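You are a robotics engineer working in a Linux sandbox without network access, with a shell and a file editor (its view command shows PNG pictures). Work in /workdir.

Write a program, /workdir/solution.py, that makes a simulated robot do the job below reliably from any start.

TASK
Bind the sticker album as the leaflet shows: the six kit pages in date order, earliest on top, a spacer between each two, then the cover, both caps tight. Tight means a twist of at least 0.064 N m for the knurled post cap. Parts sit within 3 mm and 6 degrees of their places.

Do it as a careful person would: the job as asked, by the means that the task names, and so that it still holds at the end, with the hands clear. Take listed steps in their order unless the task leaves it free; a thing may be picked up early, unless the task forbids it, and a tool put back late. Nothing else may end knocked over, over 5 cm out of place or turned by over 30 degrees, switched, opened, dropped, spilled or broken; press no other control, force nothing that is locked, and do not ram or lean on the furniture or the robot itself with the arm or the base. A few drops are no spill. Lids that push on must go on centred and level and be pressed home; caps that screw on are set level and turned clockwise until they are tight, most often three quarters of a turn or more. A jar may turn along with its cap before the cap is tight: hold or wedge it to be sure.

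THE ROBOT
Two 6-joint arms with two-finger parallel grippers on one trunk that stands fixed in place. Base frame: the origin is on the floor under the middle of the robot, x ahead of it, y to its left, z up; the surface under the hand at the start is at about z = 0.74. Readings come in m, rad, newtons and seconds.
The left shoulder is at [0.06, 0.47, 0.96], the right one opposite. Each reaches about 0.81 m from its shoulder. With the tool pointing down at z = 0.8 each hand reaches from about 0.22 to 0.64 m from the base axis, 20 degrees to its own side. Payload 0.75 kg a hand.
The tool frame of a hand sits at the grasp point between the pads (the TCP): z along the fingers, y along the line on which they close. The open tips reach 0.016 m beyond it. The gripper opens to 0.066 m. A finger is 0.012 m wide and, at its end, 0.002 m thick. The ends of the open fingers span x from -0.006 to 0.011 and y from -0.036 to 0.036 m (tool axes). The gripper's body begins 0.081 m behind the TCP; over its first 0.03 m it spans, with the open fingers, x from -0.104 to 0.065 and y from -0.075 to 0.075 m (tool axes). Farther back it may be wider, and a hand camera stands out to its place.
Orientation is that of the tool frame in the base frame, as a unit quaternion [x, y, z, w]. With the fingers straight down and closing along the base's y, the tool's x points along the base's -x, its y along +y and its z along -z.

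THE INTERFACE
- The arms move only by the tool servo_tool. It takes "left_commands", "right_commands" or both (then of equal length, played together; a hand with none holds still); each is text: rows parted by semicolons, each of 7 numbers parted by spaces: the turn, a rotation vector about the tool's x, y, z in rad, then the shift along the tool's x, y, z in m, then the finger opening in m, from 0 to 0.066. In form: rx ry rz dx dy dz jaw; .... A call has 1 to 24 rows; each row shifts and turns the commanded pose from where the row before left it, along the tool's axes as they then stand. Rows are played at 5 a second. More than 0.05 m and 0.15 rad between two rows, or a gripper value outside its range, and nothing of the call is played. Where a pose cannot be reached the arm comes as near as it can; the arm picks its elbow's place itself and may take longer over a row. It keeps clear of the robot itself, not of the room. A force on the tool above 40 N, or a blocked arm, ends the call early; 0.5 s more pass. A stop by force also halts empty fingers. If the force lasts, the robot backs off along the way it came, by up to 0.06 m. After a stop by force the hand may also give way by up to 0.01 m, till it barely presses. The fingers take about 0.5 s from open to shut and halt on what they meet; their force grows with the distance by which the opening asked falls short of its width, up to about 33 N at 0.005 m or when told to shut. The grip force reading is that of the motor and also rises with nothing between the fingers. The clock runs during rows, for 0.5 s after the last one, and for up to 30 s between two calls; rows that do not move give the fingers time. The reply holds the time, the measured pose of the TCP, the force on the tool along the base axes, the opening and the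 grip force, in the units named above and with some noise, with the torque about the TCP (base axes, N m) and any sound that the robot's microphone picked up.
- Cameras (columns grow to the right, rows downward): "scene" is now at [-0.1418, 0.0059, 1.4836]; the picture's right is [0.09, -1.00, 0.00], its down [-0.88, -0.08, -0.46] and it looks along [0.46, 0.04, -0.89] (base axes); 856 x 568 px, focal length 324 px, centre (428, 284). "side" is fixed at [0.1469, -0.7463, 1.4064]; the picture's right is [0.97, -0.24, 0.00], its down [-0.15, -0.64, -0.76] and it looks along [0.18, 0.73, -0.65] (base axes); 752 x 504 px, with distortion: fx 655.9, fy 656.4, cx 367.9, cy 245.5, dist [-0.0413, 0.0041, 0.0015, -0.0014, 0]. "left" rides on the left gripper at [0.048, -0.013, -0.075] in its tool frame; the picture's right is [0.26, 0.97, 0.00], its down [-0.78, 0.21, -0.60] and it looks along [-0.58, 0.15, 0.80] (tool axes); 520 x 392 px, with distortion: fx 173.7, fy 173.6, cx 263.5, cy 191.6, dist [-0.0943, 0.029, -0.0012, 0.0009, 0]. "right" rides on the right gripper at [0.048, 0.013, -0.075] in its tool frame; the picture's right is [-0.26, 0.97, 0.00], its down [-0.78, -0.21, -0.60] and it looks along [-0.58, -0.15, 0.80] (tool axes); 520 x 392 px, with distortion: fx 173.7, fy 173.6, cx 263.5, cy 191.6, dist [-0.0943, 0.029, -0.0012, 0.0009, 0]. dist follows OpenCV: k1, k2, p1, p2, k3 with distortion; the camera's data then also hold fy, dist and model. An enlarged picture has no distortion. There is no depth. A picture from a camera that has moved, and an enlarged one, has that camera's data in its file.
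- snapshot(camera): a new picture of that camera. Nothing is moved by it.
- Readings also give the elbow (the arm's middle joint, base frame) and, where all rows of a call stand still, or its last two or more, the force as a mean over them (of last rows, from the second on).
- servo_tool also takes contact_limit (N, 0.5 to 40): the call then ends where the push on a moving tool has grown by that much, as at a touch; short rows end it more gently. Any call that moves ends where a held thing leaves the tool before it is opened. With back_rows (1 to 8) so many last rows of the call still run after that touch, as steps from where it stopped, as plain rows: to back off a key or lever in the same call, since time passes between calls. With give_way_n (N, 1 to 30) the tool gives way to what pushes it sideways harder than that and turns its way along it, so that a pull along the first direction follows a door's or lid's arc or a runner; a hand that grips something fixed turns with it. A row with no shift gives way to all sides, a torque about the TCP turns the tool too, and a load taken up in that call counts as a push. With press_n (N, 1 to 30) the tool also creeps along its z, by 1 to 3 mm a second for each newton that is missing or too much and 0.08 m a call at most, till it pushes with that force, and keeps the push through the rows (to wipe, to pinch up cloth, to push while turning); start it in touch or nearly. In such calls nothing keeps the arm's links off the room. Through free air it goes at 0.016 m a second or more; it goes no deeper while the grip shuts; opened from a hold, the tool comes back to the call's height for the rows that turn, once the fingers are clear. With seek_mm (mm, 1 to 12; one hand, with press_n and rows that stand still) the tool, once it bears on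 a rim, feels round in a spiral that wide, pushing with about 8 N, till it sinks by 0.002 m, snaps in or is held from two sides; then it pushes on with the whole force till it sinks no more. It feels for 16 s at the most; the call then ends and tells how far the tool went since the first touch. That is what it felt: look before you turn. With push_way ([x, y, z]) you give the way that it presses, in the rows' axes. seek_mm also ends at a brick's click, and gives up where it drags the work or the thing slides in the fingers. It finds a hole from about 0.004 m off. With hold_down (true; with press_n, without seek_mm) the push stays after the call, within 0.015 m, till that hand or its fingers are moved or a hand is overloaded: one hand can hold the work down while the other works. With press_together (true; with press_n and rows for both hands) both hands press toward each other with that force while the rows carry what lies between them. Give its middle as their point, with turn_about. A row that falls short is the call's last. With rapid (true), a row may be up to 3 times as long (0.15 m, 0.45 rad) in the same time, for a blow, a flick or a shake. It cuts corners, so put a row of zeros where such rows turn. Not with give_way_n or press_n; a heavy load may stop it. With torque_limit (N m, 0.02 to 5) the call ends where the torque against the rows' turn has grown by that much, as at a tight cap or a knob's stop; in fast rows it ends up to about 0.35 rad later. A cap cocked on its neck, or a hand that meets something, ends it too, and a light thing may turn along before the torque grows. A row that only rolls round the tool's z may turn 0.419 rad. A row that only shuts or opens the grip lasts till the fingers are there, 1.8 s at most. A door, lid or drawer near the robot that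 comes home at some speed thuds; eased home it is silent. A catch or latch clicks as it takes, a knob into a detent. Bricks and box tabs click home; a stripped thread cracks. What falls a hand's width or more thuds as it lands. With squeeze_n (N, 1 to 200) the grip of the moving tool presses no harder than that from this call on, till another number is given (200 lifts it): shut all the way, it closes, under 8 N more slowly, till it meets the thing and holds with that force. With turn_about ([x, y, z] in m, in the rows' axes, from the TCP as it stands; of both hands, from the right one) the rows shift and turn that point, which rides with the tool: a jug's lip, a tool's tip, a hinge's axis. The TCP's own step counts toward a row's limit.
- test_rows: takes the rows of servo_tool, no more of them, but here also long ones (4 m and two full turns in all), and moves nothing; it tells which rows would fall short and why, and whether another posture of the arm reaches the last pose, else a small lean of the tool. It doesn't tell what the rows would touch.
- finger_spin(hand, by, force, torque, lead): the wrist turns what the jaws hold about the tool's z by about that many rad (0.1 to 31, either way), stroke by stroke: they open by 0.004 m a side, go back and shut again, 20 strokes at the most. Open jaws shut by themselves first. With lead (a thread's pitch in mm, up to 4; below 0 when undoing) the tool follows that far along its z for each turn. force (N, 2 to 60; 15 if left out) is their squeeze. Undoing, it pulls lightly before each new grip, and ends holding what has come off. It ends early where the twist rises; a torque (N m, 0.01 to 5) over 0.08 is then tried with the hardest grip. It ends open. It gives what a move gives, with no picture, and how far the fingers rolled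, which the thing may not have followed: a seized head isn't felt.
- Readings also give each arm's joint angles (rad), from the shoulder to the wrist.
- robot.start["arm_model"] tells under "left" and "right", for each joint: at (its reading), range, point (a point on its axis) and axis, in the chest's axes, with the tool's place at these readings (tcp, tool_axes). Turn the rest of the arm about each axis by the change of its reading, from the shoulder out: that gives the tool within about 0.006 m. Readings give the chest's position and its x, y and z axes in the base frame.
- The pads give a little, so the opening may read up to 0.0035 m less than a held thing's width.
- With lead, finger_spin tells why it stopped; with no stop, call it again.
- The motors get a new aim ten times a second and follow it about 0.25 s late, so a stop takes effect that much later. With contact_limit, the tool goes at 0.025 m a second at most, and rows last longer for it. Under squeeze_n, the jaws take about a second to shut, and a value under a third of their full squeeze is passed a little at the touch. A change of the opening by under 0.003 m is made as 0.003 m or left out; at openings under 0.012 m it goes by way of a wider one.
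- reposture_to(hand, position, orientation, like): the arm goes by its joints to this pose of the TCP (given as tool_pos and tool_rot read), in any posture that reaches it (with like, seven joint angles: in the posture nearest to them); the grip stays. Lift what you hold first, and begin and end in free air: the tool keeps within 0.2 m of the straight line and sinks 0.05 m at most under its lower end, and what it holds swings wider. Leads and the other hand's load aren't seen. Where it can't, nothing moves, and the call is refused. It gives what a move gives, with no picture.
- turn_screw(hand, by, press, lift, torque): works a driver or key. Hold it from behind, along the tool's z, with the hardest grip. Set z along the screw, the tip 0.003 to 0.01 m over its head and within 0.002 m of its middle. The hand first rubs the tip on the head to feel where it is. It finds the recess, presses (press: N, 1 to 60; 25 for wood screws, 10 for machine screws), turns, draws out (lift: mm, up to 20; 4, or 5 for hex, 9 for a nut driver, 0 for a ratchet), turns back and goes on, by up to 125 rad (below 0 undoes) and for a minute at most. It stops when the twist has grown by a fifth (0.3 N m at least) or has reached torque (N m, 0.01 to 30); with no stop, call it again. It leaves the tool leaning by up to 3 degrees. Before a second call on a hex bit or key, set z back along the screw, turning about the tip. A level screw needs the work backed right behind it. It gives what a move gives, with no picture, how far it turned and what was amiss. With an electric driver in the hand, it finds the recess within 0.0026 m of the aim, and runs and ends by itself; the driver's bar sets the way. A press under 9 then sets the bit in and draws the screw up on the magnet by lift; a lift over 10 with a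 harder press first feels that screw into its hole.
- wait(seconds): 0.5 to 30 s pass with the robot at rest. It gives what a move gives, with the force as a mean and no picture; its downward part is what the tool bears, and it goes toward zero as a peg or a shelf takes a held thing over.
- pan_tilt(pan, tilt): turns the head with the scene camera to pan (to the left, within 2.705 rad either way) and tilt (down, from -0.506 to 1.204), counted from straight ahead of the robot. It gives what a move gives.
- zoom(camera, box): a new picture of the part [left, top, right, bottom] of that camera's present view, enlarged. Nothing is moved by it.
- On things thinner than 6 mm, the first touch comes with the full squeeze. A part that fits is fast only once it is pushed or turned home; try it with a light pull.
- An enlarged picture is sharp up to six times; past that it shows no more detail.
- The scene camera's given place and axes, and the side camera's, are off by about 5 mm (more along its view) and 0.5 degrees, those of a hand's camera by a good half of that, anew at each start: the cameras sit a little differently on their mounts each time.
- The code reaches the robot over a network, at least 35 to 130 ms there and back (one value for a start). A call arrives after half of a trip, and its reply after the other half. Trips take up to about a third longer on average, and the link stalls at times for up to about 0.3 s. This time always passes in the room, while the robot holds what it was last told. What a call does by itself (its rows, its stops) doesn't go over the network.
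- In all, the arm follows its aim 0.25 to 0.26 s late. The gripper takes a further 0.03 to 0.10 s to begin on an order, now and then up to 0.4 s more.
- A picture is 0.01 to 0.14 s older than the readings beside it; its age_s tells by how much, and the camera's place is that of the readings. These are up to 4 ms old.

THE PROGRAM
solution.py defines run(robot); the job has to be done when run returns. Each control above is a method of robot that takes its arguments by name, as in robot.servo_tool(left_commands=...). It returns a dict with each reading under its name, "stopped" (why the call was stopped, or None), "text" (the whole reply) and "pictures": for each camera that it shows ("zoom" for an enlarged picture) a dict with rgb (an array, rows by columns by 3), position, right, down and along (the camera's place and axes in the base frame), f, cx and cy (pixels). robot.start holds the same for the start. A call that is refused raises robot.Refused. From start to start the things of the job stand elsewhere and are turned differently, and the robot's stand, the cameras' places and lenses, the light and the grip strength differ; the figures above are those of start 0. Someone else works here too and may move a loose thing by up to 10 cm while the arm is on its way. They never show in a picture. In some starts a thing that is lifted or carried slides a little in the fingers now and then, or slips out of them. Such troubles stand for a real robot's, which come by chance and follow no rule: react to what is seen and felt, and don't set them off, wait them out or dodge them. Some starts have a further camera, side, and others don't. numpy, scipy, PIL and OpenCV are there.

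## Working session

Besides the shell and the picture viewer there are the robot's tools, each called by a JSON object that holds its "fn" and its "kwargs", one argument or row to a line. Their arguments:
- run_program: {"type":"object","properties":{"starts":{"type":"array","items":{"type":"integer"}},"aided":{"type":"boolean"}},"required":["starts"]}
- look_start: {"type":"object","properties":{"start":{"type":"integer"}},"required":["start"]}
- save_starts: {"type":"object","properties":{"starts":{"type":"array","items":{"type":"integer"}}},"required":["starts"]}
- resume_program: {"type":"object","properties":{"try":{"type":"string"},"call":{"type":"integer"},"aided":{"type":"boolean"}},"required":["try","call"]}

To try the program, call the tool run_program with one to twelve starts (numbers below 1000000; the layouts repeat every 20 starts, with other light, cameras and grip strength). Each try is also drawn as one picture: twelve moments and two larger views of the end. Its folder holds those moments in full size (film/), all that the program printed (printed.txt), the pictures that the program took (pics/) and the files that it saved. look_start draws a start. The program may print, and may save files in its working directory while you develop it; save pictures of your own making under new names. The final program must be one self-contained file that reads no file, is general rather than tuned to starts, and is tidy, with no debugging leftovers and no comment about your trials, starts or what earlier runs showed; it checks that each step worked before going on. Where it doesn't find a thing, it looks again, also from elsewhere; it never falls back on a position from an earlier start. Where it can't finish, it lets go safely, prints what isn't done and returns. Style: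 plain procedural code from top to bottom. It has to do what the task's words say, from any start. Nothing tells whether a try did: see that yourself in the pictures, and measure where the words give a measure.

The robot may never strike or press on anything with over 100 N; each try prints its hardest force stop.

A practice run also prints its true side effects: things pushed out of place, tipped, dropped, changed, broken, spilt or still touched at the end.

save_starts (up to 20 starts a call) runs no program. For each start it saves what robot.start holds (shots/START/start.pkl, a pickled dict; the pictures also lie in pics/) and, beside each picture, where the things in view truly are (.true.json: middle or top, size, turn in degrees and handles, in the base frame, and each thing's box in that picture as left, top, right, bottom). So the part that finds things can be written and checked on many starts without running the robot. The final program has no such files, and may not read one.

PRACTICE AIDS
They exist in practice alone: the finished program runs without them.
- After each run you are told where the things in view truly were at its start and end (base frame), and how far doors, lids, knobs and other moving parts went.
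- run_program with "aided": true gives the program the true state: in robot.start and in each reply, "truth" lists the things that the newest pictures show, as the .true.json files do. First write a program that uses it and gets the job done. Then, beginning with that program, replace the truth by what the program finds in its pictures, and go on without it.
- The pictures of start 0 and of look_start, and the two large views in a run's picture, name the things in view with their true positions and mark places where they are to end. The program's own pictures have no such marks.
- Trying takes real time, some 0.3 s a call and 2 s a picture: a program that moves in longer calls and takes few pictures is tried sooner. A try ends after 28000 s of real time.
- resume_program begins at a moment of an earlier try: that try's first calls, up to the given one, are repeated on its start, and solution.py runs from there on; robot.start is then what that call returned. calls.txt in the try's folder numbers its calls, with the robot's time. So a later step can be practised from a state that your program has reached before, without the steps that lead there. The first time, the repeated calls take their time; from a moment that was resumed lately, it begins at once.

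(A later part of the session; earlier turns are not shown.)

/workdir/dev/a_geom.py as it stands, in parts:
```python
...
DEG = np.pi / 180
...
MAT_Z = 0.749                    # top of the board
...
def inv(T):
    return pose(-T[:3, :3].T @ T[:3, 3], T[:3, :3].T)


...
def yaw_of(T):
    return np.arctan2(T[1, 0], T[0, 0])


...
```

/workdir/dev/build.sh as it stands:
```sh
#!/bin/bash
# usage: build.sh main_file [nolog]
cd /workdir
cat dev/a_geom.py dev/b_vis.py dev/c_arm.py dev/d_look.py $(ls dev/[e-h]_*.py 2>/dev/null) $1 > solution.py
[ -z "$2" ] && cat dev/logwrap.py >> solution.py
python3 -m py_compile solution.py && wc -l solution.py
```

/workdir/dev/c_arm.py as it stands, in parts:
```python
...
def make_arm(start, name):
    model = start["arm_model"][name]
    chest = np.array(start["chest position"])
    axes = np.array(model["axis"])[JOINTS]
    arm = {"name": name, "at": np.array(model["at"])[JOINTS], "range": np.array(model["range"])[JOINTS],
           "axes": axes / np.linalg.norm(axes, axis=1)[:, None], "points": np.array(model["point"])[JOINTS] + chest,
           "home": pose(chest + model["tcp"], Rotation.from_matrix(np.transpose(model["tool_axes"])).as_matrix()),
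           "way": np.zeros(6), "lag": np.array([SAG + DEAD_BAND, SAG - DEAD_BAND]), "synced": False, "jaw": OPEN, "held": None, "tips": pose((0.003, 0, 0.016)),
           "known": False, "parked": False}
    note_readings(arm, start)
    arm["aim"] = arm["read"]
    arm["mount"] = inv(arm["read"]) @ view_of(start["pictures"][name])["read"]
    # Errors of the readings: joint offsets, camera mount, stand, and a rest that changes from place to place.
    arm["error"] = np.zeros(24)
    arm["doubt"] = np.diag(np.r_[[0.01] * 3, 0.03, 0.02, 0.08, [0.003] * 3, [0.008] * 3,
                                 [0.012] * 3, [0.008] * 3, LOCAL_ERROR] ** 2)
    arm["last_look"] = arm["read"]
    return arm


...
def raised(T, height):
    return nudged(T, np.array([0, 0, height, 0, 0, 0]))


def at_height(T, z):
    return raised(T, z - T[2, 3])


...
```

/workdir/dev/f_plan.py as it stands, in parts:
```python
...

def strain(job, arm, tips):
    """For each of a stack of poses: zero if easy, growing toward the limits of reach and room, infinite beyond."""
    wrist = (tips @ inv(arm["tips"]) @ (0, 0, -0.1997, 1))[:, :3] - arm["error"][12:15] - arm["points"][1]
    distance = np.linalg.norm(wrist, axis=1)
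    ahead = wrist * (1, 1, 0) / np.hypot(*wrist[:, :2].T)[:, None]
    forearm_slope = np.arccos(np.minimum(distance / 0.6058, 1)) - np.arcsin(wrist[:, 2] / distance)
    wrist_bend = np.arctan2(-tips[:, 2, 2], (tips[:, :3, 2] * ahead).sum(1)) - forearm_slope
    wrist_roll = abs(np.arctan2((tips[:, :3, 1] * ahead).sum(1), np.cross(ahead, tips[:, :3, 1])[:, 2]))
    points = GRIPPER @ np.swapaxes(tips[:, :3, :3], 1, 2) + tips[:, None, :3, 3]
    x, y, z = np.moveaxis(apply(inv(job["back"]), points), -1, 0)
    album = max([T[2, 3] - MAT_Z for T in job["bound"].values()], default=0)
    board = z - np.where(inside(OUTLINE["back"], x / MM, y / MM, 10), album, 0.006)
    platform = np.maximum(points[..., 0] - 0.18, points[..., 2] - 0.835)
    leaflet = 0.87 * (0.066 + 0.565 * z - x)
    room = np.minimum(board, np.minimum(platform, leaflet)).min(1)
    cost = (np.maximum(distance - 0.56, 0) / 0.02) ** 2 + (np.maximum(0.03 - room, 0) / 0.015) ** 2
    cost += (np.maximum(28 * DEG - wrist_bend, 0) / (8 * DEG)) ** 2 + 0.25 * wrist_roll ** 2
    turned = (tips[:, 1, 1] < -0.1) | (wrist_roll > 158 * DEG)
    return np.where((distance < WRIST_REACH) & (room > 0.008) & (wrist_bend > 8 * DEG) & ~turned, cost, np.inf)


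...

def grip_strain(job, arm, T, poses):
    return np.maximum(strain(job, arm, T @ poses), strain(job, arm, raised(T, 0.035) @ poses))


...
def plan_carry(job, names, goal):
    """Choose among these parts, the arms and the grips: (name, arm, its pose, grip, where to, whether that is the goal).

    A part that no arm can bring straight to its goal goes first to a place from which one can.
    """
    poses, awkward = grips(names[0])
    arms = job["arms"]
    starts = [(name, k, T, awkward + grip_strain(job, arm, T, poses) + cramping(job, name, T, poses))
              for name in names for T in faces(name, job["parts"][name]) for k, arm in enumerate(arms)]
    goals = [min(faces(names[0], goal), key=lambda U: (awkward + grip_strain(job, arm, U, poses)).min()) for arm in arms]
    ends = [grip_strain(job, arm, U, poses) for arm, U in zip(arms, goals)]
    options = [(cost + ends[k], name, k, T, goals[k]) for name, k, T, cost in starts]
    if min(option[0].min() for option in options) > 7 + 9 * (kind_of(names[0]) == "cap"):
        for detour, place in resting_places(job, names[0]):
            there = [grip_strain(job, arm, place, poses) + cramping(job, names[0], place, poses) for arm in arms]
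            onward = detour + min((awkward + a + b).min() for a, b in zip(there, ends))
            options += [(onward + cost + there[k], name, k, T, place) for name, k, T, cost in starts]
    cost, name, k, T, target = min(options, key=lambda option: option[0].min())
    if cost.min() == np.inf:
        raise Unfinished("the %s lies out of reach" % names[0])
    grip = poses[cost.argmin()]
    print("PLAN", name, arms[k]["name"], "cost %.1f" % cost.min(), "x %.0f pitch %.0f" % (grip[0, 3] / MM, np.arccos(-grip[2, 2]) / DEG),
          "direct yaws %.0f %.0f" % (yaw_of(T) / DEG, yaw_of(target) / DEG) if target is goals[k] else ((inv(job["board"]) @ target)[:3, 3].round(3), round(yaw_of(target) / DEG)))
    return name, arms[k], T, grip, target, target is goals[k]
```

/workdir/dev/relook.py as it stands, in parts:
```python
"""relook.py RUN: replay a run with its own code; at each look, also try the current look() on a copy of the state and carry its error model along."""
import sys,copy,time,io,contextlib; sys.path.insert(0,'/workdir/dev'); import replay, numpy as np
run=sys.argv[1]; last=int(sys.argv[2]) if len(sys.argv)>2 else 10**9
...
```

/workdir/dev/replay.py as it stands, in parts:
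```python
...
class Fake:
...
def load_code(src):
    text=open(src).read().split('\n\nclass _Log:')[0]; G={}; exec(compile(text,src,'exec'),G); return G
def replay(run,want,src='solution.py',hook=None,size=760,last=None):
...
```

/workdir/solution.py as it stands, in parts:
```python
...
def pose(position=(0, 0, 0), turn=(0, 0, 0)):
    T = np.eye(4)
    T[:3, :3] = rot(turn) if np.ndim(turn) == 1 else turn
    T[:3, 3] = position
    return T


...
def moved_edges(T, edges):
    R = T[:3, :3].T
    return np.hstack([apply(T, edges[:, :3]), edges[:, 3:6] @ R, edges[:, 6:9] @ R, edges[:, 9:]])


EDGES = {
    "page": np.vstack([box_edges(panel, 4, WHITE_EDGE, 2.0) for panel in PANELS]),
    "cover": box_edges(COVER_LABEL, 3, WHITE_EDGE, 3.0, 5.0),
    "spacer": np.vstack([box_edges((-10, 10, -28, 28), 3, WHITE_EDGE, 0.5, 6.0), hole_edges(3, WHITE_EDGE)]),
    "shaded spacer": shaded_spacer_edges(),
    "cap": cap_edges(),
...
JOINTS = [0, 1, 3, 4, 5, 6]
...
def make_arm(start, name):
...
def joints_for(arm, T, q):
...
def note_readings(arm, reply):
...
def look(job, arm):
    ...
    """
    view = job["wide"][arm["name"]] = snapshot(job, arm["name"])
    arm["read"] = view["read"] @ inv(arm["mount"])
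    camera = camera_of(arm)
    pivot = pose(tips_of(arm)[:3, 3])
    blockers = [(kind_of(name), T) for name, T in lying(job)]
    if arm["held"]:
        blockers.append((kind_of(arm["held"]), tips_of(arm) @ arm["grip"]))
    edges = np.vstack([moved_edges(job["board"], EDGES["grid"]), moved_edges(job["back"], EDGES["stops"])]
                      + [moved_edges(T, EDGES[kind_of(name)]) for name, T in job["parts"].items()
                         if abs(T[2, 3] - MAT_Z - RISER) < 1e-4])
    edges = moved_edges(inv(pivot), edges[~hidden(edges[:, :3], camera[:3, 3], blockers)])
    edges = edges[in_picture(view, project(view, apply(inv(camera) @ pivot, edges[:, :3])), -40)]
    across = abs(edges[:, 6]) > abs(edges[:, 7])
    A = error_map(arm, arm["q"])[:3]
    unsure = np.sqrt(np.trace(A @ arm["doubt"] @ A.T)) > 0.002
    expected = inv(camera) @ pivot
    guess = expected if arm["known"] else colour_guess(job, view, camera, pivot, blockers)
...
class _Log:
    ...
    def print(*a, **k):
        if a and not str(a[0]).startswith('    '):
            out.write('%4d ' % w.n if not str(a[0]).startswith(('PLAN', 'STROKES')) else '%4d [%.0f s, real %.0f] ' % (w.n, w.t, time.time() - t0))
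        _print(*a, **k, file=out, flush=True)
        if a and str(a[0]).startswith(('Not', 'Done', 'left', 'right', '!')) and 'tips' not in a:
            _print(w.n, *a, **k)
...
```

```bash
cd /workdir && cat > dev/an18.py <<'E'
"""replay run 021_start0 with the cover's label among the marks from a given call on"""
import sys,pickle; sys.path.insert(0,'/workdir/dev'); import replay, numpy as np
src=open('runs/021_start0/solution.py').read()
src=src.replace('''moved_edges(job["back"], EDGES["stops"])]
''','''moved_edges(job["back"], EDGES["stops"])] + [moved_edges(T, EDGES["cover"]) for n, T in job["bound"].items() if n.startswith("cover") and job["robot"].i > 707 and not arm["held"]]
''')
open('tmp/s.py','w').write(src)
G=replay.load_code('tmp/s.py'); F=replay.Fake('021_start0')
def pr(*a,**k):
    if F.i>704 and (a[0].startswith(('  look','  cap','  turned'))): print(F.L[F.i-1][0],*a)
G['print']=pr
try: G['run'](F)
except replay.End: pass
E
time python dev/an18.py | cut -c1-170 | head -70
```

```text
705   look right 0.69 False 0 (0, [(70, 65), (39, 31)]) moved [ 0.  -0.2  0.  -0.  -0.   0. ] sd [0.18 0.11 0.19 0.08 0.18 0.03]
710   look right 0.50 False 0 (0, [(81, 74), (42, 24)]) moved [ 0.2 -0.1 -0.3  0.2  0.   0. ] sd [0.1  0.11 0.19 0.12 0.07 0.04]
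712   look right 0.57 False 0 (0, [(62, 58), (29, 20)]) moved [ 0.2 -0.1 -0.1 -0.3  0.3  0. ] sd [0.09 0.1  0.15 0.12 0.09 0.04]
714   look right 0.74 False 0 (0, [(49, 47), (17, 17)]) moved [-0.2 -0.2 -0.3 -0.2  0.3  0. ] sd [0.08 0.11 0.12 0.11 0.09 0.04]
715   cap 0.84 [ 0.14 -0.07 34.99 -0.17  0.06 -0.  ]
718   look right 0.65 False 0 (0, [(48, 46), (17, 15)]) moved [ 0.  -0.6 -0.2 -0.4  0.3 -0.1] sd [0.09 0.11 0.13 0.12 0.1  0.04]
720   turned [-0.1 -2.8 -0.1 -0.2  0.7 -0.5] [ 3.  -0.6  4.5] [ 0.14 -0.06  0.11] 14.8
724   turned [ 0.3 -3.9 -0.2 -0.4  0.6 -0.5] [ 2.6 -0.2  5.5] [ 0.05 -0.03  0.05] 14.8
728   turned [ 0.1 -3.8 -0.2 -0.2  0.8 -0.9] [ 2.5 -0.4  5.4] [ 0.15 -0.01  0.06] 14.8
732   turned [-0.1 -4.2  0.  -0.3  0.7 -0.7] [3.4 0.  5.9] [ 0.17 -0.01  0.1 ] 14.8
735   look right 0.61 False 0 (0, [(48, 44), (17, 14)]) moved [ 2.2  2.2  0.  -0.2  0.   0.2] sd [0.08 0.1  0.13 0.11 0.1  0.04]
737   turned [-0.8 -3.4 -0.3 -0.7  0.8 -0.8] [ 1.3 -2.   6.1] [ 0.12 -0.04  0.04] 14.8
741   turned [-1.1 -4.4 -0.4 -0.5  0.8 -1.1] [ 1.5 -2.5  5.8] [ 0.18 -0.05  0.02] 14.8
745   turned [-1.  -4.9 -0.1 -0.4  0.6 -1.2] [ 0.4 -2.8  6.5] [ 0.18 -0.04  0.03] 14.8
749   turned [-0.6 -4.9 -0.7 -0.8  0.9 -1.2] [-1.8 -2.7  6. ] [0.04 0.05 0.08] 14.8
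752   look right 0.65 False 0 (0, [(48, 45), (17, 15)]) moved [ 3.4  3.  -0.4 -0.1  0.2  0.5] sd [0.09 0.11 0.15 0.11 0.1  0.05]
754   turned [ 0.1 -3.  -0.7 -0.5  0.8 -1.2] [-0.5 -3.1  5.8] [0.16 0.01 0.05] 14.8
758   turned [ 0.2 -3.2 -0.5 -0.7  1.  -1.2] [ 0.2 -3.   6.5] [ 0.15 -0.05  0.  ] 14.8
762   turned [ 0.4 -2.9 -0.8 -0.6  1.1 -1.1] [-0.3 -3.3  6.9] [ 0.15 -0.12  0.03] 14.8
766   turned [ 0.2 -3.3 -0.8 -0.6  1.1 -1.4] [-0.6 -3.   7.5] [ 0.18 -0.05  0.02] 14.8
769   look right 0.48 False 0 (0, [(50, 46), (15, 10)]) moved [-0.   1.1 -0.6 -0.1  0.5  0.3] sd [0.08 0.1  0.12 0.12 0.12 0.05]
771   turned [-0.5 -2.6 -0.4 -0.7  1.1 -0.9] [ 0.1 -3.5  8.7] [ 0.11 -0.03  0.01] 14.8
775   turned [-1.7 -3.3 -1.3 -1.   1.1 -0.7] [-1.6 -5.4  6.2] [ 0.05 -0.04  0.12] 14.8
780   turned [-3.1 -2.9 -1.6 -0.8  1.3 -0.9] [-4.1 -6.7  7.7] [ 0.16 -0.01  0.18] 14.8
785   turned [-2.1 -2.9 -1.5 -0.8  1.1 -0.2] [-3.  -5.8  7.7] [ 0.07 -0.05  0.17] 14.8
789   look right 0.45 False 0 (0, [(49, 46), (16, 10)]) moved [-0.1 -0.5  0.6 -0.1 -0.3  0.2] sd [0.08 0.1  0.11 0.13 0.11 0.05]
790   cap 0.84 [ 0.12 -1.49 31.24 -0.27  0.21 -0.  ]
793   look right 0.77 False 0 (0, [(144, 129), (85, 70)]) moved [ 1.9  0.6  0.7 -0.4  0.1  0.3] sd [0.1  0.15 0.18 0.09 0.06 0.03]
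795   look right 0.63 False 0 (0, [(135, 117), (65, 45)]) moved [ 0.3 -0.5  0.6  0.   0.2  0.1] sd [0.07 0.08 0.14 0.06 0.04 0.03]
798   look right 0.62 False 0 (0, [(129, 117), (59, 40)]) moved [0.1 0.1 0.  0.1 0.1 0.1] sd [0.07 0.09 0.14 0.06 0.04 0.03]
803   look right 0.69 False 0 (0, [(87, 76), (49, 38)]) moved [ 0.3 -0.2 -0.5  0.1 -0.3  0.1] sd [0.08 0.11 0.15 0.09 0.05 0.04]
806   look right 0.71 False 0 (0, [(85, 83), (53, 42)]) moved [ 0.7  4.  -0.4  0.  -0.1  0.1] sd [0.26 0.14 0.22 0.08 0.17 0.02]
809   look right 0.73 False 0 (0, [(73, 73), (45, 37)]) moved [ 1.   1.2 -0.3 -0.1  0.1  0.2] sd [0.23 0.12 0.22 0.08 0.19 0.02]
818   look right 0.70 False 0 (0, [(68, 68), (41, 33)]) moved [ 0.4  0.6  0.  -0.1  0.1  0.1] sd [0.23 0.12 0.23 0.08 0.2  0.03]
821   look right 0.62 False 0 (0, [(62, 60), (36, 26)]) moved [ 0.5  0.5 -0.3 -0.1  0.2  0.1] sd [0.22 0.11 0.24 0.09 0.23 0.03]
826   look right 0.56 False 0 (0, [(81, 75), (39, 25)]) moved [-0.6 -1.  -0.2 -0.1 -0.   0.1] sd [0.07 0.16 0.22 0.09 0.06 0.04]
828   look right 0.49 False 0 (0, [(61, 50), (35, 20)]) moved [ 0.5  0.3  0.5 -0.2  0.   0.2] sd [0.08 0.14 0.19 0.11 0.06 0.04]
830   look right 0.47 False 0 (0, [(57, 49), (24, 14)]) moved [ 0.   0.7 -0.7 -0.3  0.1  0.1] sd [0.09 0.13 0.18 0.12 0.06 0.04]
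831   cap 0.97 [ 0.05  0.31 35.41 -0.12  0.08  0.  ]
834   look right 0.41 False 8 (0, [(56, 45), (26, 13)]) moved [ 0.2  0.1 -0.1 -0.3  0.1  0.1] sd [0.09 0.13 0.19 0.12 0.06 0.04]
836   turned [-3.7 -2.1 -0.5  0.1  1.3 -0.3] [ -8.7 -13.1   9.9] [0.   0.04 0.05] 14.8
840   turned [-3.3 -2.1 -0.4 -0.2  1.3 -0.4] [-10.4 -14.5  10.3] [0.02 0.08 0.05] 14.8
844   turned [-3.9 -0.8 -0.5  0.2  1.3 -0.4] [ -9.2 -13.1   9.4] [ 0.02 -0.08  0.05] 14.8
848   turned [-3.6 -0.8 -0.2  0.1  1.4 -0.4] [-10.6 -15.4  11.1] [0.02 0.01 0.07] 14.8
851   look right 0.45 False 0 (0, [(56, 46), (25, 14)]) moved [-0.6 -0.9  0.8  0.  -0.2  0. ] sd [0.07 0.13 0.18 0.12 0.06 0.04]
853   turned [-4.4 -1.3 -0.3  0.1  1.3 -0.6] [-11.4 -14.4  10.9] [-0.01  0.05  0.05] 14.8
857   turned [-4.  -1.2 -0.5  0.4  1.4 -0.3] [-10.1 -14.1  11.5] [-0.02  0.    0.05] 14.8
861   turned [-4.4 -0.8 -0.3  0.4  1.2 -0.3] [-12.4 -15.8  12.1] [0.   0.04 0.05] 14.4
865   turned [-4.8 -0.8 -0.4  0.3  1.5 -0.5] [-10.2 -13.8  11.7] [-0.05  0.03  0.03] 15.2
868   look right 0.56 False 0 (0, [(54, 45), (28, 19)]) moved [-1.1 -1.8  0.9 -0.1 -0.4 -0.1] sd [0.08 0.13 0.17 0.14 0.07 0.04]
870   turned [-3.9 -1.2 -0.5  0.5  1.  -0.5] [-10.3 -13.6  11.7] [-0.03  0.01  0.03] 14.4
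874   turned [-4.7 -0.8 -0.4  0.5  1.4 -0.4] [-10.  -14.4  11.6] [-0.03  0.02  0.02] 14.8
878   turned [-4.6 -0.6 -0.3  0.5  1.3 -0.4] [-10.3 -14.   11.6] [-0.01  0.01  0.01] 14.8
882   turned [-4.6 -0.7 -0.6  0.7  1.1 -0.5] [ -7.9 -14.   11.6] [0.04 0.   0.04] 14.8
885   look right 0.77 False 0 (0, [(62, 61), (42, 37)]) moved [ 2.6  1.6 -0.1  0.1 -0.3  0.1] sd [0.05 0.06 0.09 0.04 0.09 0.04]
887   turned [-2.8  0.6 -0.3  0.7  1.1 -0.3] [ -4.6 -10.3   7.7] [ 0.01 -0.06  0.09] 14.8
892   turned [-1.5 -0.  -0.8  0.7  0.9 -0.1] [ -5.3 -10.8   8.5] [0.   0.01 0.13] 14.8
897   turned [-0.9 -0.4 -1.1  0.4  0.9 -0.5] [ -5.1 -11.9   8.3] [-0.04  0.04  0.04] 14.4
902   turned [-1.8 -0.  -1.   0.7  0.8 -0.2] [-4.1 -9.8  8.4] [0.02 0.   0.19] 14.8
906   look right 0.47 False 0 (0, [(54, 41), (28, 16)]) moved [-1.6 -1.8 -1.  -0.3  0.3  0.1] sd [0.09 0.14 0.19 0.15 0.07 0.04]
907   cap 0.97 [-0.26  0.56 31.61 -0.09  0.26  0.  ]
real	3m7.071s
user	3m6.281s
sys	0m3.086s
```

```bash
cd /workdir
python - <<'E'
import re
p='dev/f_plan.py'; s=open(p).read()
s=s.replace('''def strain(job, arm, tips):
    """For each of a stack of poses: zero if easy, growing toward the limits of reach and room, infinite beyond."""
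''','''def strain(job, arm, tips, exact=False):
    """For each of a stack of poses: zero if easy, growing toward the limits of reach and room, infinite beyond.

    An arm that is nearly stretched moves unevenly, which counts for more where the work has to be exact.
    """
''')
s=s.replace('''    turned = (tips''','''    cost += exact * (np.maximum(distance - 0.572, 0) / 0.006) ** 2
    turned = (tips''')
s=s.replace('''def grip_strain(job, arm, T, poses):
    return np.maximum(strain(job, arm, T @ poses), strain(job, arm, raised(T, 0.035) @ poses))''','''def grip_strain(job, arm, T, poses, exact=False):
    return np.maximum(strain(job, arm, T @ poses, exact), strain(job, arm, raised(T, 0.035) @ poses, exact))''')
s=s.replace('''key=lambda U: (awkward + grip_strain(job, arm, U, poses)).min()) for arm in arms]
    ends = [grip_strain(job, arm, U, poses) for arm, U in zip(arms, goals)]''','''key=lambda U: (awkward + grip_strain(job, arm, U, poses, True)).min()) for arm in arms]
    ends = [grip_strain(job, arm, U, poses, True) + 4 * arm["misses"] for arm, U in zip(arms, goals)]''')
s=s.replace('''          "direct yaws %.0f %.0f" % (yaw_of(T) / DEG, yaw_of(target) / DEG) if''','''          "direct yaws %.0f %.0f d %.0f" % (yaw_of(T) / DEG, yaw_of(target) / DEG, 1000 * np.linalg.norm((at_height(target, MAT_Z + 0.036) @ grip @ inv(arms[k]["tips"]) @ (0, 0, -0.1997, 1))[:3] - arms[k]["error"][12:15] - arms[k]["points"][1])) if''')
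open(p,'w').write(s)
p='dev/c_arm.py'; s=open(p).read()
s=s.replace('''"known": False, "parked": False}''','''"known": False, "parked": False, "misses": 0}''')
open(p,'w').write(s)
E
dev/build.sh dev/main.py; python dev/plan_test.py 0 1 2 3 8 10 14 15 18 | sed 's/ yaws -\?0 -\?0//g'
```

```text
1502 solution.py
0 [ 0.39 -0.02] 8.2s green L c14.1 x -115 p33  d 581 | s3 R c2.3 x 0 p15  d 575 | purple R c0.3 x -70 p9  d 543 | s2 R c4.5 x 0 p18  d 568 | orange R c2.1 x -85 p24  d 499 | s4 R c5.5 x 0 p15  d 575 | brown L c9.5 x -70 p12 (([0.129, 0.044, 0.008]), 0) | brown R c2.1 x -85 p24  d 499 | s1 L c12.0 x 0 p9 (([-0.1  ,  0.12 ,  0.008]), 0) | s1 R c4.5 x 0 p18  d 568 | blue R c0.2 x -70 p9  d 543 | s0 L c12.1 x 0 p6 (([-0.1  ,  0.12 ,  0.008]), 0) | s0 R c4.5 x 0 p18  d 568 | red L c8.7 x -115 p36  d 577 | cover R c0.3 x -65 p9  d 546 | cap 0 R c1.0 x 2 p18  yaws 90 45 d 565 | cap 1 R c0.5 x 1 p12  yaws 90 45 d 561
1 [ 0.39 -0.07] 6.2s green L c17.1 x -70 p0 (([-0.137,  0.013,  0.   ]), -80) | green R c3.9 x -70 p0  yaws -80 0 d 531 | s2 R c0.5 x 0 p9  d 558 | purple R c0.2 x -70 p9  d 507 | s3 R c0.5 x 0 p6  d 567 | orange R c0.5 x -70 p12  d 499 | s4 R c1.4 x 0 p6  d 567 | brown L c10.1 x -85 p18 (([0.129, 0.044, 0.008]), 0) | brown R c0.5 x -70 p12  d 499 | s0 L c8.0 x 0 p9 (([-0.1  ,  0.12 ,  0.008]), 0) | s0 R c0.5 x 0 p9  d 558 | blue R c0.2 x -70 p9  d 507 | s1 L c8.1 x 0 p9 (([-0.1  ,  0.12 ,  0.008]), 0) | s1 R c0.5 x 0 p9  d 558 | red R c5.6 x -100 p30  d 437 | cover R c0.3 x -65 p9  d 510 | cap 0 R c0.4 x 1 p9  yaws 90 45 d 565 | cap 1 R c0.2 x 1 p6  yaws 90 15 d 554
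2 [0.44 0.08] 9.6s green L c1.0 x -85 p18  d 565 | s2 L c14.9 x -3 p33  d 584 | purple R c8.0 x -115 p33  d 578 | s4 R c16.5 x 0 p9 (([-0.055, -0.17 ,  0.   ]), -20) | s4 L c4.9 x 0 p39  yaws -20 0 d 574 | orange L c1.0 x -85 p18  d 565 | s1 L c16.4 x 0 p6 (([-0.063, -0.06 ,  0.   ]), 0) | s1 L c5.0 x 0 p39  d 574 | brown L c1.2 x -85 p15  d 572 | s3 R c16.5 x 0 p9 (([-0.055, -0.17 ,  0.   ]), -20) | s3 L c4.8 x 0 p39  yaws -20 0 d 574 | blue R c12.6 x -70 p9 (([-0.045, -0.12 ,  0.   ]), 0) | blue L c1.2 x -85 p18  d 565 | s0 L c16.4 x 0 p3 (([-0.063, -0.06 ,  0.   ]), 0) | s0 L c5.0 x 0 p39  d 574 | red L c0.9 x -85 p18  d 565 | cover R c6.9 x -110 p39  d 572 | cap 1 L c2.2 x 2 p27  yaws -90 -45 d 565 | cap 0 L c3.4 x 3 p33  yaws 0 -45 d 570
3 [0.39 0.08] 5.2s green L c0.3 x -70 p12  d 557 | s2 L c5.1 x 0 p24  d 573 | purple R c3.2 x -100 p27  d 571 | s1 L c10.9 x -3 p21  d 578 | orange L c0.4 x -70 p12  d 557 | s0 L c12.9 x 0 p0 (([-0.1  ,  0.12 ,  0.008]), 0) | s0 L c5.2 x 0 p24  d 573 | brown L c0.3 x -70 p9  d 564 | s4 R c13.5 x 0 p9 (([-0.055, -0.12 ,  0.   ]), 0) | s4 L c2.0 x 0 p27  d 567 | blue R c4.9 x -115 p21  d 574 | s3 R c13.5 x 0 p9 (([-0.055, -0.12 ,  0.   ]), 0) | s3 L c2.0 x 0 p27  d 567 | red L c0.3 x -70 p12  d 557 | cover R c3.5 x -80 p33  d 571 | cap 1 L c0.9 x 2 p18  yaws -90 -45 d 558 | cap 0 R c2.6 x 3 p30  yaws 90 45 d 567
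8 [ 0.44 -0.02] 11.6s green L c12.0 x -70 p9 (([-0.057,  0.05 ,  0.   ]), 0) | green R c0.6 x -70 p15  d 561 | s2 R c5.8 x 0 p33  d 566 | purple R c0.4 x -70 p15  d 561 | s3 R c8.6 x -3 p27  d 578 | orange R c4.3 x -100 p30  d 507 | s0 L c13.2 x 0 p6 (([-0.1  ,  0.12 ,  0.008]), 0) | s0 R c5.8 x 0 p33  d 566 | brown L c12.0 x -70 p9 (([-0.057,  0.05 ,  0.   ]), 0) | brown R c0.6 x -70 p15  d 561 | s1 L c13.3 x 0 p9 (([-0.1  ,  0.12 ,  0.008]), 0) | s1 R c5.8 x 0 p33  d 566 | blue R c0.3 x -70 p15  d 561 | s4 R c13.8 x 0 p6 (([-0.079,  0.04 ,  0.   ]), 90) | s4 R c2.6 x 0 p30  yaws 90 0 d 573 | red L c12.1 x -70 p9 (([-0.057,  0.05 ,  0.   ]), 0) | red R c0.7 x -70 p15  d 561 | cover R c0.5 x -65 p15  d 565 | cap 0 R c2.6 x 2 p27  yaws 15 45 d 571 | cap 1 R c1.6 x 2 p21  yaws 15 30 d 568
10 [ 0.44 -0.07] 7.8s green L c11.9 x -70 p9 (([-0.057,  0.03 ,  0.   ]), 0) | green R c0.4 x -70 p9  d 543 | s2 R c1.0 x 0 p21  d 562 | purple R c0.2 x -70 p9  d 543 | s3 R c3.4 x 0 p18  d 571 | orange R c1.2 x -85 p21  d 500 | s4 R c6.8 x -3 p15  d 577 | brown L c11.8 x -70 p9 (([-0.057,  0.03 ,  0.   ]), 0) | brown R c0.4 x -70 p9  d 543 | s0 L c8.5 x 0 p9 (([-0.1  ,  0.12 ,  0.008]), 0) | s0 R c1.0 x 0 p21  d 562 | blue R c0.1 x -70 p9  d 543 | s1 L c8.5 x 0 p9 (([-0.1  ,  0.12 ,  0.008]), 0) | s1 R c1.0 x 0 p21  d 562 | red R c9.7 x -115 p36  d 447 | cover R c0.2 x -65 p9  d 547 | cap 0 R c1.3 x 2 p21  yaws 90 30 d 561 | cap 1 R c0.7 x 1 p15  yaws 15 30 d 560
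14 [0.44 0.03] 13.8s green L c5.8 x -115 p24  d 575 | s1 L c22.4 x 0 p9 (([-0.091,  0.03 ,  0.   ]), 0) | s1 R c11.1 x -3 p45  d 579 | purple R c1.7 x -85 p24  d 569 | s0 L c22.1 x 0 p6 (([-0.091,  0.03 ,  0.   ]), 0) | s0 R c10.6 x -3 p45  d 579 | orange L c3.6 x -100 p30  d 572 | s2 L c21.9 x 0 p9 (([-0.091,  0.03 ,  0.   ]), 0) | s2 R c10.5 x -3 p45  d 579 | brown L c9.1 x -115 p24  d 575 | s4 R c21.9 x 0 p9 (([-0.051, -0.17 ,  0.   ]), -20) | s4 R c10.4 x -3 p45  yaws -20 0 d 579 | blue R c2.3 x -100 p18  d 573 | s3 R c21.8 x 0 p9 (([-0.051, -0.17 ,  0.   ]), -20) | s3 R c10.3 x -3 p45  yaws -20 0 d 579 | red L c4.2 x -100 p30  d 572 | cover R c2.0 x -80 p24  d 572 | cap 1 L c3.7 x 3 p36  yaws -15 -45 d 569 | cap 0 R c2.7 x 3 p30  yaws 90 45 d 569
15 [ 0.49 -0.07] 10.2s green L c12.0 x -70 p9 (([-0.073,  0.05 ,  0.   ]), 0) | green R c0.6 x -70 p15  d 564 | s2 R c3.1 x 0 p33  d 569 | purple R c0.3 x -70 p15  d 564 | s0 L c10.4 x 0 p9 (([-0.1  ,  0.12 ,  0.008]), 0) | s0 R c3.1 x 0 p33  d 569 | orange R c3.1 x -85 p30  d 513 | s1 L c10.5 x 0 p9 (([-0.1  ,  0.12 ,  0.008]), 0) | s1 R c3.1 x 0 p33  d 569 | brown L c11.9 x -70 p9 (([-0.073,  0.05 ,  0.   ]), 0) | brown R c0.6 x -70 p15  d 564 | s3 R c13.4 x 0 p15 (([-0.1  ,  0.12 ,  0.008]), 0) | s3 R c3.1 x 0 p33  d 569 | blue R c0.3 x -70 p15  d 564 | s4 R c14.2 x 0 p6 (([-0.123,  0.08 ,  0.   ]), 20) | s4 R c3.0 x 0 p33  yaws 20 0 d 569 | red L c13.2 x -85 p21 (([-0.057,  0.04 ,  0.   ]), 0) | red R c0.6 x -70 p15  d 564 | cover R c0.5 x -65 p18  d 559 | cap 0 R c3.0 x 3 p30  yaws 0 30 d 571 | cap 1 R c2.2 x 2 p24  yaws 90 30 d 571
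18 [0.49 0.08] 18.7s green L c3.6 x -100 p24  d 573 | s4 R c34.8 x 0 p9 (([-0.055, -0.12 ,  0.   ]), 0) | s4 L c23.5 x -3 p48  d 589 | purple R c14.2 x -70 p12 (([-0.045, -0.13 ,  0.   ]), 0) | purple L c2.8 x -85 p30  d 570 | s3 R c34.0 x 0 p9 (([-0.055, -0.12 ,  0.   ]), 0) | s3 L c22.7 x -3 p48  d 589 | orange L c2.6 x -85 p30  d 570 | s1 L c33.6 x 0 p9 (([-0.135, -0.09 ,  0.   ]), 0) | s1 L c22.3 x -3 p48  d 589 | brown L c4.9 x -115 p21  d 571 | s0 L c33.2 x 0 p6 (([-0.135, -0.09 ,  0.   ]), 0) | s0 L c21.9 x -3 p48  d 589 | blue R c14.1 x -70 p9 (([-0.045, -0.13 ,  0.   ]), 0) | blue L c2.8 x -85 p30  d 570 | s2 L c32.9 x 0 p9 (([-0.135, -0.09 ,  0.   ]), 0) | s2 L c21.5 x -3 p48  d 589 | red L c2.9 x -100 p24  d 573 | cover R c16.3 x -80 p24 (([-0.043, -0.13 ,  0.   ]), 0) | cover L c3.1 x -95 p27  d 570 | cap 1 L c4.3 x 3 p39  yaws 0 -30 d 567 | cap 0 L c6.5 x 4 p45  yaws 15 -45 d 574
```

```bash
cd /workdir && cat > dev/an19.py <<'E'
import sys,re,pickle; sys.path.insert(0,'dev')
import replay,util; globals().update(replay.load_code('solution.py'))
np.set_printoptions(linewidth=200,suppress=True,precision=1)
def f(v,p='%4.0f'): return ' '.join(p%x for x in v)
for run in sys.argv[1:]:
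    F=replay.Fake(run); taps={}; lined={}
    for l in open(f'runs/{run}/debug.txt'):
        m=re.match(r'\s*(\d+)\s+lined True \[(.*)\]',l)
        if m: last=(int(m[1]),[float(v) for v in m[2].split()][:3])
        m=re.match(r'\s*(\d+) TAP (.*?) (\d) 0.00[45]5 \[(.*?)\] \[(.*?)\]',l)
        if m: taps[last[0]+1]=(m[2],last[1],[float(v) for v in m[5].split()][:3],[float(v) for v in m[4].split()][:3])
    for name in ('left','right'):
        arm=make_arm(F.start,name); aim=arm['aim']; qc=arm['q']; lastrow=0
        for n,call,kw,r in F.L:
            q0=arm['q']
            if name+'_tool_pos' in r: qr=np.array(r[name+'_joint angles'])[JOINTS]; note_readings(arm,r)
            if call=='reposture_to' and kw['hand']==name: aim=pose(kw['position'],Rotation.from_quat(kw['orientation']).as_matrix()); qc=joints_for(arm,aim,qr)
            if call=='servo_tool' and name+'_commands' in kw:
                rows=[[float(x) for x in row.split()] for row in kw[name+'_commands'].split(';')]
                Q=[qc]
                for row in rows: aim=aim@pose(row[3:6],row[:3]); Q.append(joints_for(arm,aim,Q[-1]))
                if n in taps:
                    t=taps[n]; s=np.sign(lastrow)
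                    print(run[-6:],'%-8s'%t[0],'el %2.0f'%(qr[2]/DEG),'| dcmd*way',f((Q[-1]-qc)*1e3*s),'| dq*way',f((arm['q']-q0)*1e3*s),'| before',f(t[1],'%4.1f'),'| hand',f(t[3],'%4.1f'))
                lastrow=Q[-1]-Q[-2]; qc=Q[-1]
                if r['stopped']: aim=arm['read']; qc=arm['q']
E
python dev/an19.py 021_start0 021_start6 014_start3 014_start6
```

```text
start0 green    el 42 | dcmd*way    0   10    2    4   11    7 | dq*way    1   13    0    7   13    7 | before -0.3  0.3  0.1 | hand  0.4 -0.4 35.4
start0 red      el 35 | dcmd*way   -3   16  -28  -17   -8   -3 | dq*way    3   16  -20   -2   -9    1 | before  0.4 -0.1  1.0 | hand -0.6 -1.3 39.8
start0 red      el 36 | dcmd*way   -1   15  -16   -5    4    2 | dq*way    2   15  -15    9    5   10 | before  0.0 -0.0  0.9 | hand  1.6 -1.5 39.7
start0 red      el 35 | dcmd*way   -5   16  -29  -20   -5  -15 | dq*way   -2   14  -15  -11    1   -3 | before -0.2  0.2  1.5 | hand -0.1 -0.7 38.1
start0 red      el 33 | dcmd*way   -0   11  -17    2    8    6 | dq*way    2   17  -28    6   -5    6 | before -0.3  0.5 -1.8 | hand  1.2 -1.8 40.0
start0 red      el 32 | dcmd*way  -12   25  -54  -37  -27  -31 | dq*way   -5    9  -16  -32   -4  -24 | before  0.3 -0.8  1.6 | hand -1.3 -3.2 38.2
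start0 spacer 4 el 40 | dcmd*way    1   10   -1   -9   10    5 | dq*way    0   18   -8   -2    8    4 | before  0.3  0.4  0.2 | hand  0.9  0.3 34.4
start0 purple   el 63 | dcmd*way   -3   11    1    1   12   -9 | dq*way   -3    9    4    9   14  -11 | before  0.3  0.7 -0.4 | hand -0.2  0.5 35.5
start0 spacer 3 el 42 | dcmd*way    1    9    2  -13   16    4 | dq*way    1   20   -5   -4    9    3 | before -0.7 -0.1  0.8 | hand -0.2 -1.1 32.8
start0 orange   el 81 | dcmd*way    1   12   -4    7   10   10 | dq*way    2   11    1    8    5    8 | before  0.1  0.3 -0.9 | hand -0.2 -0.8 35.8
start0 orange   el 79 | dcmd*way   -0   13    2    5   13    8 | dq*way    1   15   -0    4   10    7 | before  0.3  0.5 -0.1 | hand  0.0  0.1 35.2
start0 spacer 2 el 52 | dcmd*way   -4    8    7   -5   18   -7 | dq*way   -0    6   11    2   20    1 | before -0.6  1.0 -0.8 | hand -0.5  0.5 35.5
start0 brown    el 81 | dcmd*way   -2   12   -2    2   11    5 | dq*way    2   12    1    8    8    8 | before -0.5  0.3 -0.5 | hand -0.5 -0.5 35.7
start0 brown    el 78 | dcmd*way   -1   11    5    3   15    7 | dq*way    0   12    6    6   16    9 | before  0.1  0.6 -0.3 | hand  0.3 -0.1 35.0
start0 spacer 0 el 51 | dcmd*way   -0   10    2    2   12    4 | dq*way    1   10    4    3   12    3 | before -0.1  0.9 -0.5 | hand -0.2  0.1 35.1
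start0 blue     el 63 | dcmd*way    0   10    6   -4   16    1 | dq*way    0   11    3    1    9    1 | before -0.5  0.2 -1.0 | hand -0.6 -0.6 35.2
start0 spacer 0 el 52 | dcmd*way   -1    8    6    2   15    5 | dq*way    0    7   11    4   19    6 | before -0.1  0.7  0.3 | hand -0.1  0.1 35.4
start0 cover    el 62 | dcmd*way   -1   11  -15    0   12   -4 | dq*way    0   11  -12    4    3    3 | before -0.6 -0.1 -1.3 | hand  1.2  1.6 41.9
start0 cover    el 58 | dcmd*way   -0   10    4   -6   14    1 | dq*way    0   12    5   -2   12    2 | before  0.5  0.6  0.3 | hand -0.1 -0.8 37.6
start0 cap 1    el 52 | dcmd*way    1   15    9   -0   25   -1 | dq*way    2   14    8   -0   22    1 | before -0.0 -0.2  0.1 | hand -0.1  0.0 35.3
start0 cap 0    el 58 | dcmd*way   -2   15   10    2   25   -7 | dq*way   -1   16    6    0   21   -0 | before -1.0  0.4 -0.4 | hand -0.0 -0.4 35.7
start6 green    el 69 | dcmd*way   -1   11  -11    0   11   -2 | dq*way    0   13   -1    3    6   -1 | before -0.4  0.6 -0.1 | hand -1.3  0.3 34.7
start6 spacer 3 el 58 | dcmd*way    1   12   -7  -13   12    5 | dq*way    1   15    5   -6   16    4 | before -0.9 -0.6  0.8 | hand -0.7 -1.3 33.8
start6 purple   el 78 | dcmd*way    1   12    3   -7   15    4 | dq*way    2   13    6   -2   15    5 | before  0.1 -0.3  0.4 | hand -0.9 -0.4 34.2
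start6 spacer 0 el 53 | dcmd*way    1    9    4   -4   13    5 | dq*way    2    7    8   -1   14    5 | before -0.5 -0.1 -0.6 | hand -0.9  0.1 35.4
start6 orange   el 81 | dcmd*way    0   12   -2    2   13    3 | dq*way    1   14   -1    6    2    3 | before -0.1 -0.4 -0.8 | hand -0.5 -1.6 34.2
start6 spacer 2 el 49 | dcmd*way    0   10    2   -4   11   -4 | dq*way    1    3    8    0   13   -0 | before  0.6  0.0  0.8 | hand  0.3  0.6 38.7
start6 brown    el 80 | dcmd*way    0   11    6    2   17    4 | dq*way    1    9   13    3   21    2 | before  0.2  0.7  1.1 | hand -0.5 -0.3 35.5
start3 green    el 56 | dcmd*way   -0    9    5   -8   15    4 | dq*way    2    8    8   -8   14   10 | before -0.5 -0.0 -0.7 | hand -0.6  0.8 34.8
start3 spacer 3 el 43 | dcmd*way    1   12   -1    4   10    7 | dq*way    2    9    9   12   20   18 | before  0.0  0.5  0.3 | hand  0.9  0.5 35.2
start3 spacer 1 el 44 | dcmd*way   -0   10    3    3   11    5 | dq*way    1    2   21    6   23    7 | before -0.4 -0.4 -0.1 | hand -0.7  0.1 35.0
start3 orange   el 56 | dcmd*way   -0    8    7   -6   17    4 | dq*way    1   13    7   -3   22   10 | before -0.3  0.6 -0.3 | hand -0.1  0.4 32.8
start3 spacer 2 el 43 | dcmd*way    1   10    2    3   11    6 | dq*way    1   10    5    4   15    5 | before -0.2  0.2 -0.7 | hand  0.1 -0.1 34.3
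start3 brown    el 57 | dcmd*way   -0   10    4   -3   13    3 | dq*way    1    6   11    0   20    5 | before -0.3 -0.2 -0.5 | hand -0.6 -0.5 35.4
start3 spacer 0 el 53 | dcmd*way   -1   10    2    3   11    6 | dq*way    2    2   19   13   22   11 | before  0.2 -0.5 -1.5 | hand -0.4  0.1 35.2
start3 spacer 4 el 53 | dcmd*way   -2    8    7    4   16    7 | dq*way    1   11    1    3    8    6 | before -0.1  0.2 -0.1 | hand -0.7 -0.0 35.2
start3 red      el 56 | dcmd*way    1    9    6  -12   14    6 | dq*way    2    7   12   -9   17   13 | before -0.0 -0.7 -0.0 | hand -0.3  0.8 35.2
start3 purple   el 41 | dcmd*way   -6   16  -27  -19   -9  -14 | dq*way   -1   17  -17   -5   -4   -3 | before -0.5  0.4  1.1 | hand -0.2  1.3 37.8
start3 purple   el 36 | dcmd*way    1    7   -7    1   14    4 | dq*way    2    8    3    6   14    8 | before  0.2 -0.1 -0.1 | hand  0.7  1.2 37.7
start3 blue     el 45 | dcmd*way   -2   12  -19  -10    3    0 | dq*way   -0   24  -28   -5   -7    2 | before -0.2  0.2 -0.4 | hand  0.9  1.4 36.0
start3 cover    el 48 | dcmd*way   -1   11  -17   -7    3   -2 | dq*way    1   10   -5    1    6    6 | before  0.0  0.2 -0.8 | hand  0.5  1.0 40.4
start6 green    el 86 | dcmd*way   -2   10    5   -1   16   -0 | dq*way    0   11    7    4   17    2 | before -0.2  0.4  0.1 | hand -0.2  0.3 34.9
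start6 spacer 0 el 58 | dcmd*way   -2    7    9    1   18   -2 | dq*way    0   11    5    0   14    2 | before -0.0  0.5  0.6 | hand -0.3  0.2 34.9
start6 purple   el 78 | dcmd*way   -0   13    0    2   11    1 | dq*way    0   14    3    7   15    4 | before -0.4  0.4  0.1 | hand  0.4 -0.5 34.6
start6 spacer 4 el 58 | dcmd*way    1    9    6  -10   16    4 | dq*way    2    7   19   -3   28    6 | before -0.1  0.2 -0.4 | hand -1.2 -0.4 31.9
start6 orange   el 81 | dcmd*way   -2   10    5   -8   17    2 | dq*way    1   11    4   -0   15    7 | before -0.3 -0.1 -0.5 | hand -0.6 -0.1 34.6
start6 spacer 2 el 56 | dcmd*way   -2    9    5    1   14   -9 | dq*way   -1    7   10    8   19  -12 | before -0.1  0.6  0.5 | hand -0.5  0.6 35.7
start6 brown    el 81 | dcmd*way   -1   12    3   -1   14    3 | dq*way    3   14    5    7   15    8 | before  0.1  0.0  1.2 | hand -0.7 -0.3 34.6
start6 spacer 1 el 57 | dcmd*way   -1   10    3   -2   11    0 | dq*way    0    9    1    1    9    1 | before -0.4  0.5 -1.1 | hand -0.1  0.6 35.5
start6 blue     el 77 | dcmd*way   -2   15  -14   -8    7   -8 | dq*way    4   17   -7    6    0    4 | before -0.4 -0.1  0.2 | hand -0.5  0.1 35.6
start6 blue     el 75 | dcmd*way   -1   12   -8   -4   13   -3 | dq*way    2   11    3   -7    8    4 | before -0.7 -0.2 -0.1 | hand -0.8 -1.3 35.5
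start6 spacer 3 el 58 | dcmd*way   -3    7    9    2   19   -8 | dq*way    1    7    8   -1   18    2 | before -0.4  0.6  0.6 | hand -0.5  1.0 36.0
start6 red      el 99 | dcmd*way   -7   15  -18  -17    9  -11 | dq*way   -1   13    0   -5   13   -3 | before -0.7  0.6  1.5 | hand -1.3  0.9 35.6
start6 red      el 96 | dcmd*way   -3   15  -17  -11    9   -1 | dq*way    2   16   -3   -9    3   -0 | before -0.0 -0.0  0.8 | hand -1.8 -0.4 34.0
start6 red      el 93 | dcmd*way   -5   15  -15  -14    7  -12 | dq*way    1   18   -2   -6    4   -8 | before -0.2  0.5  1.6 | hand -1.7  0.3 33.4
start6 red      el 90 | dcmd*way    1   12    2    5   14    7 | dq*way    0   12    4    5   15    6 | before  0.5 -0.2 -0.9 | hand  0.4 -0.6 34.9
start6 cover    el 77 | dcmd*way    0   11    4    2   15    3 | dq*way    2   12    4    4   14    6 | before -0.3  0.1  0.2 | hand -0.4  0.1 38.1
```

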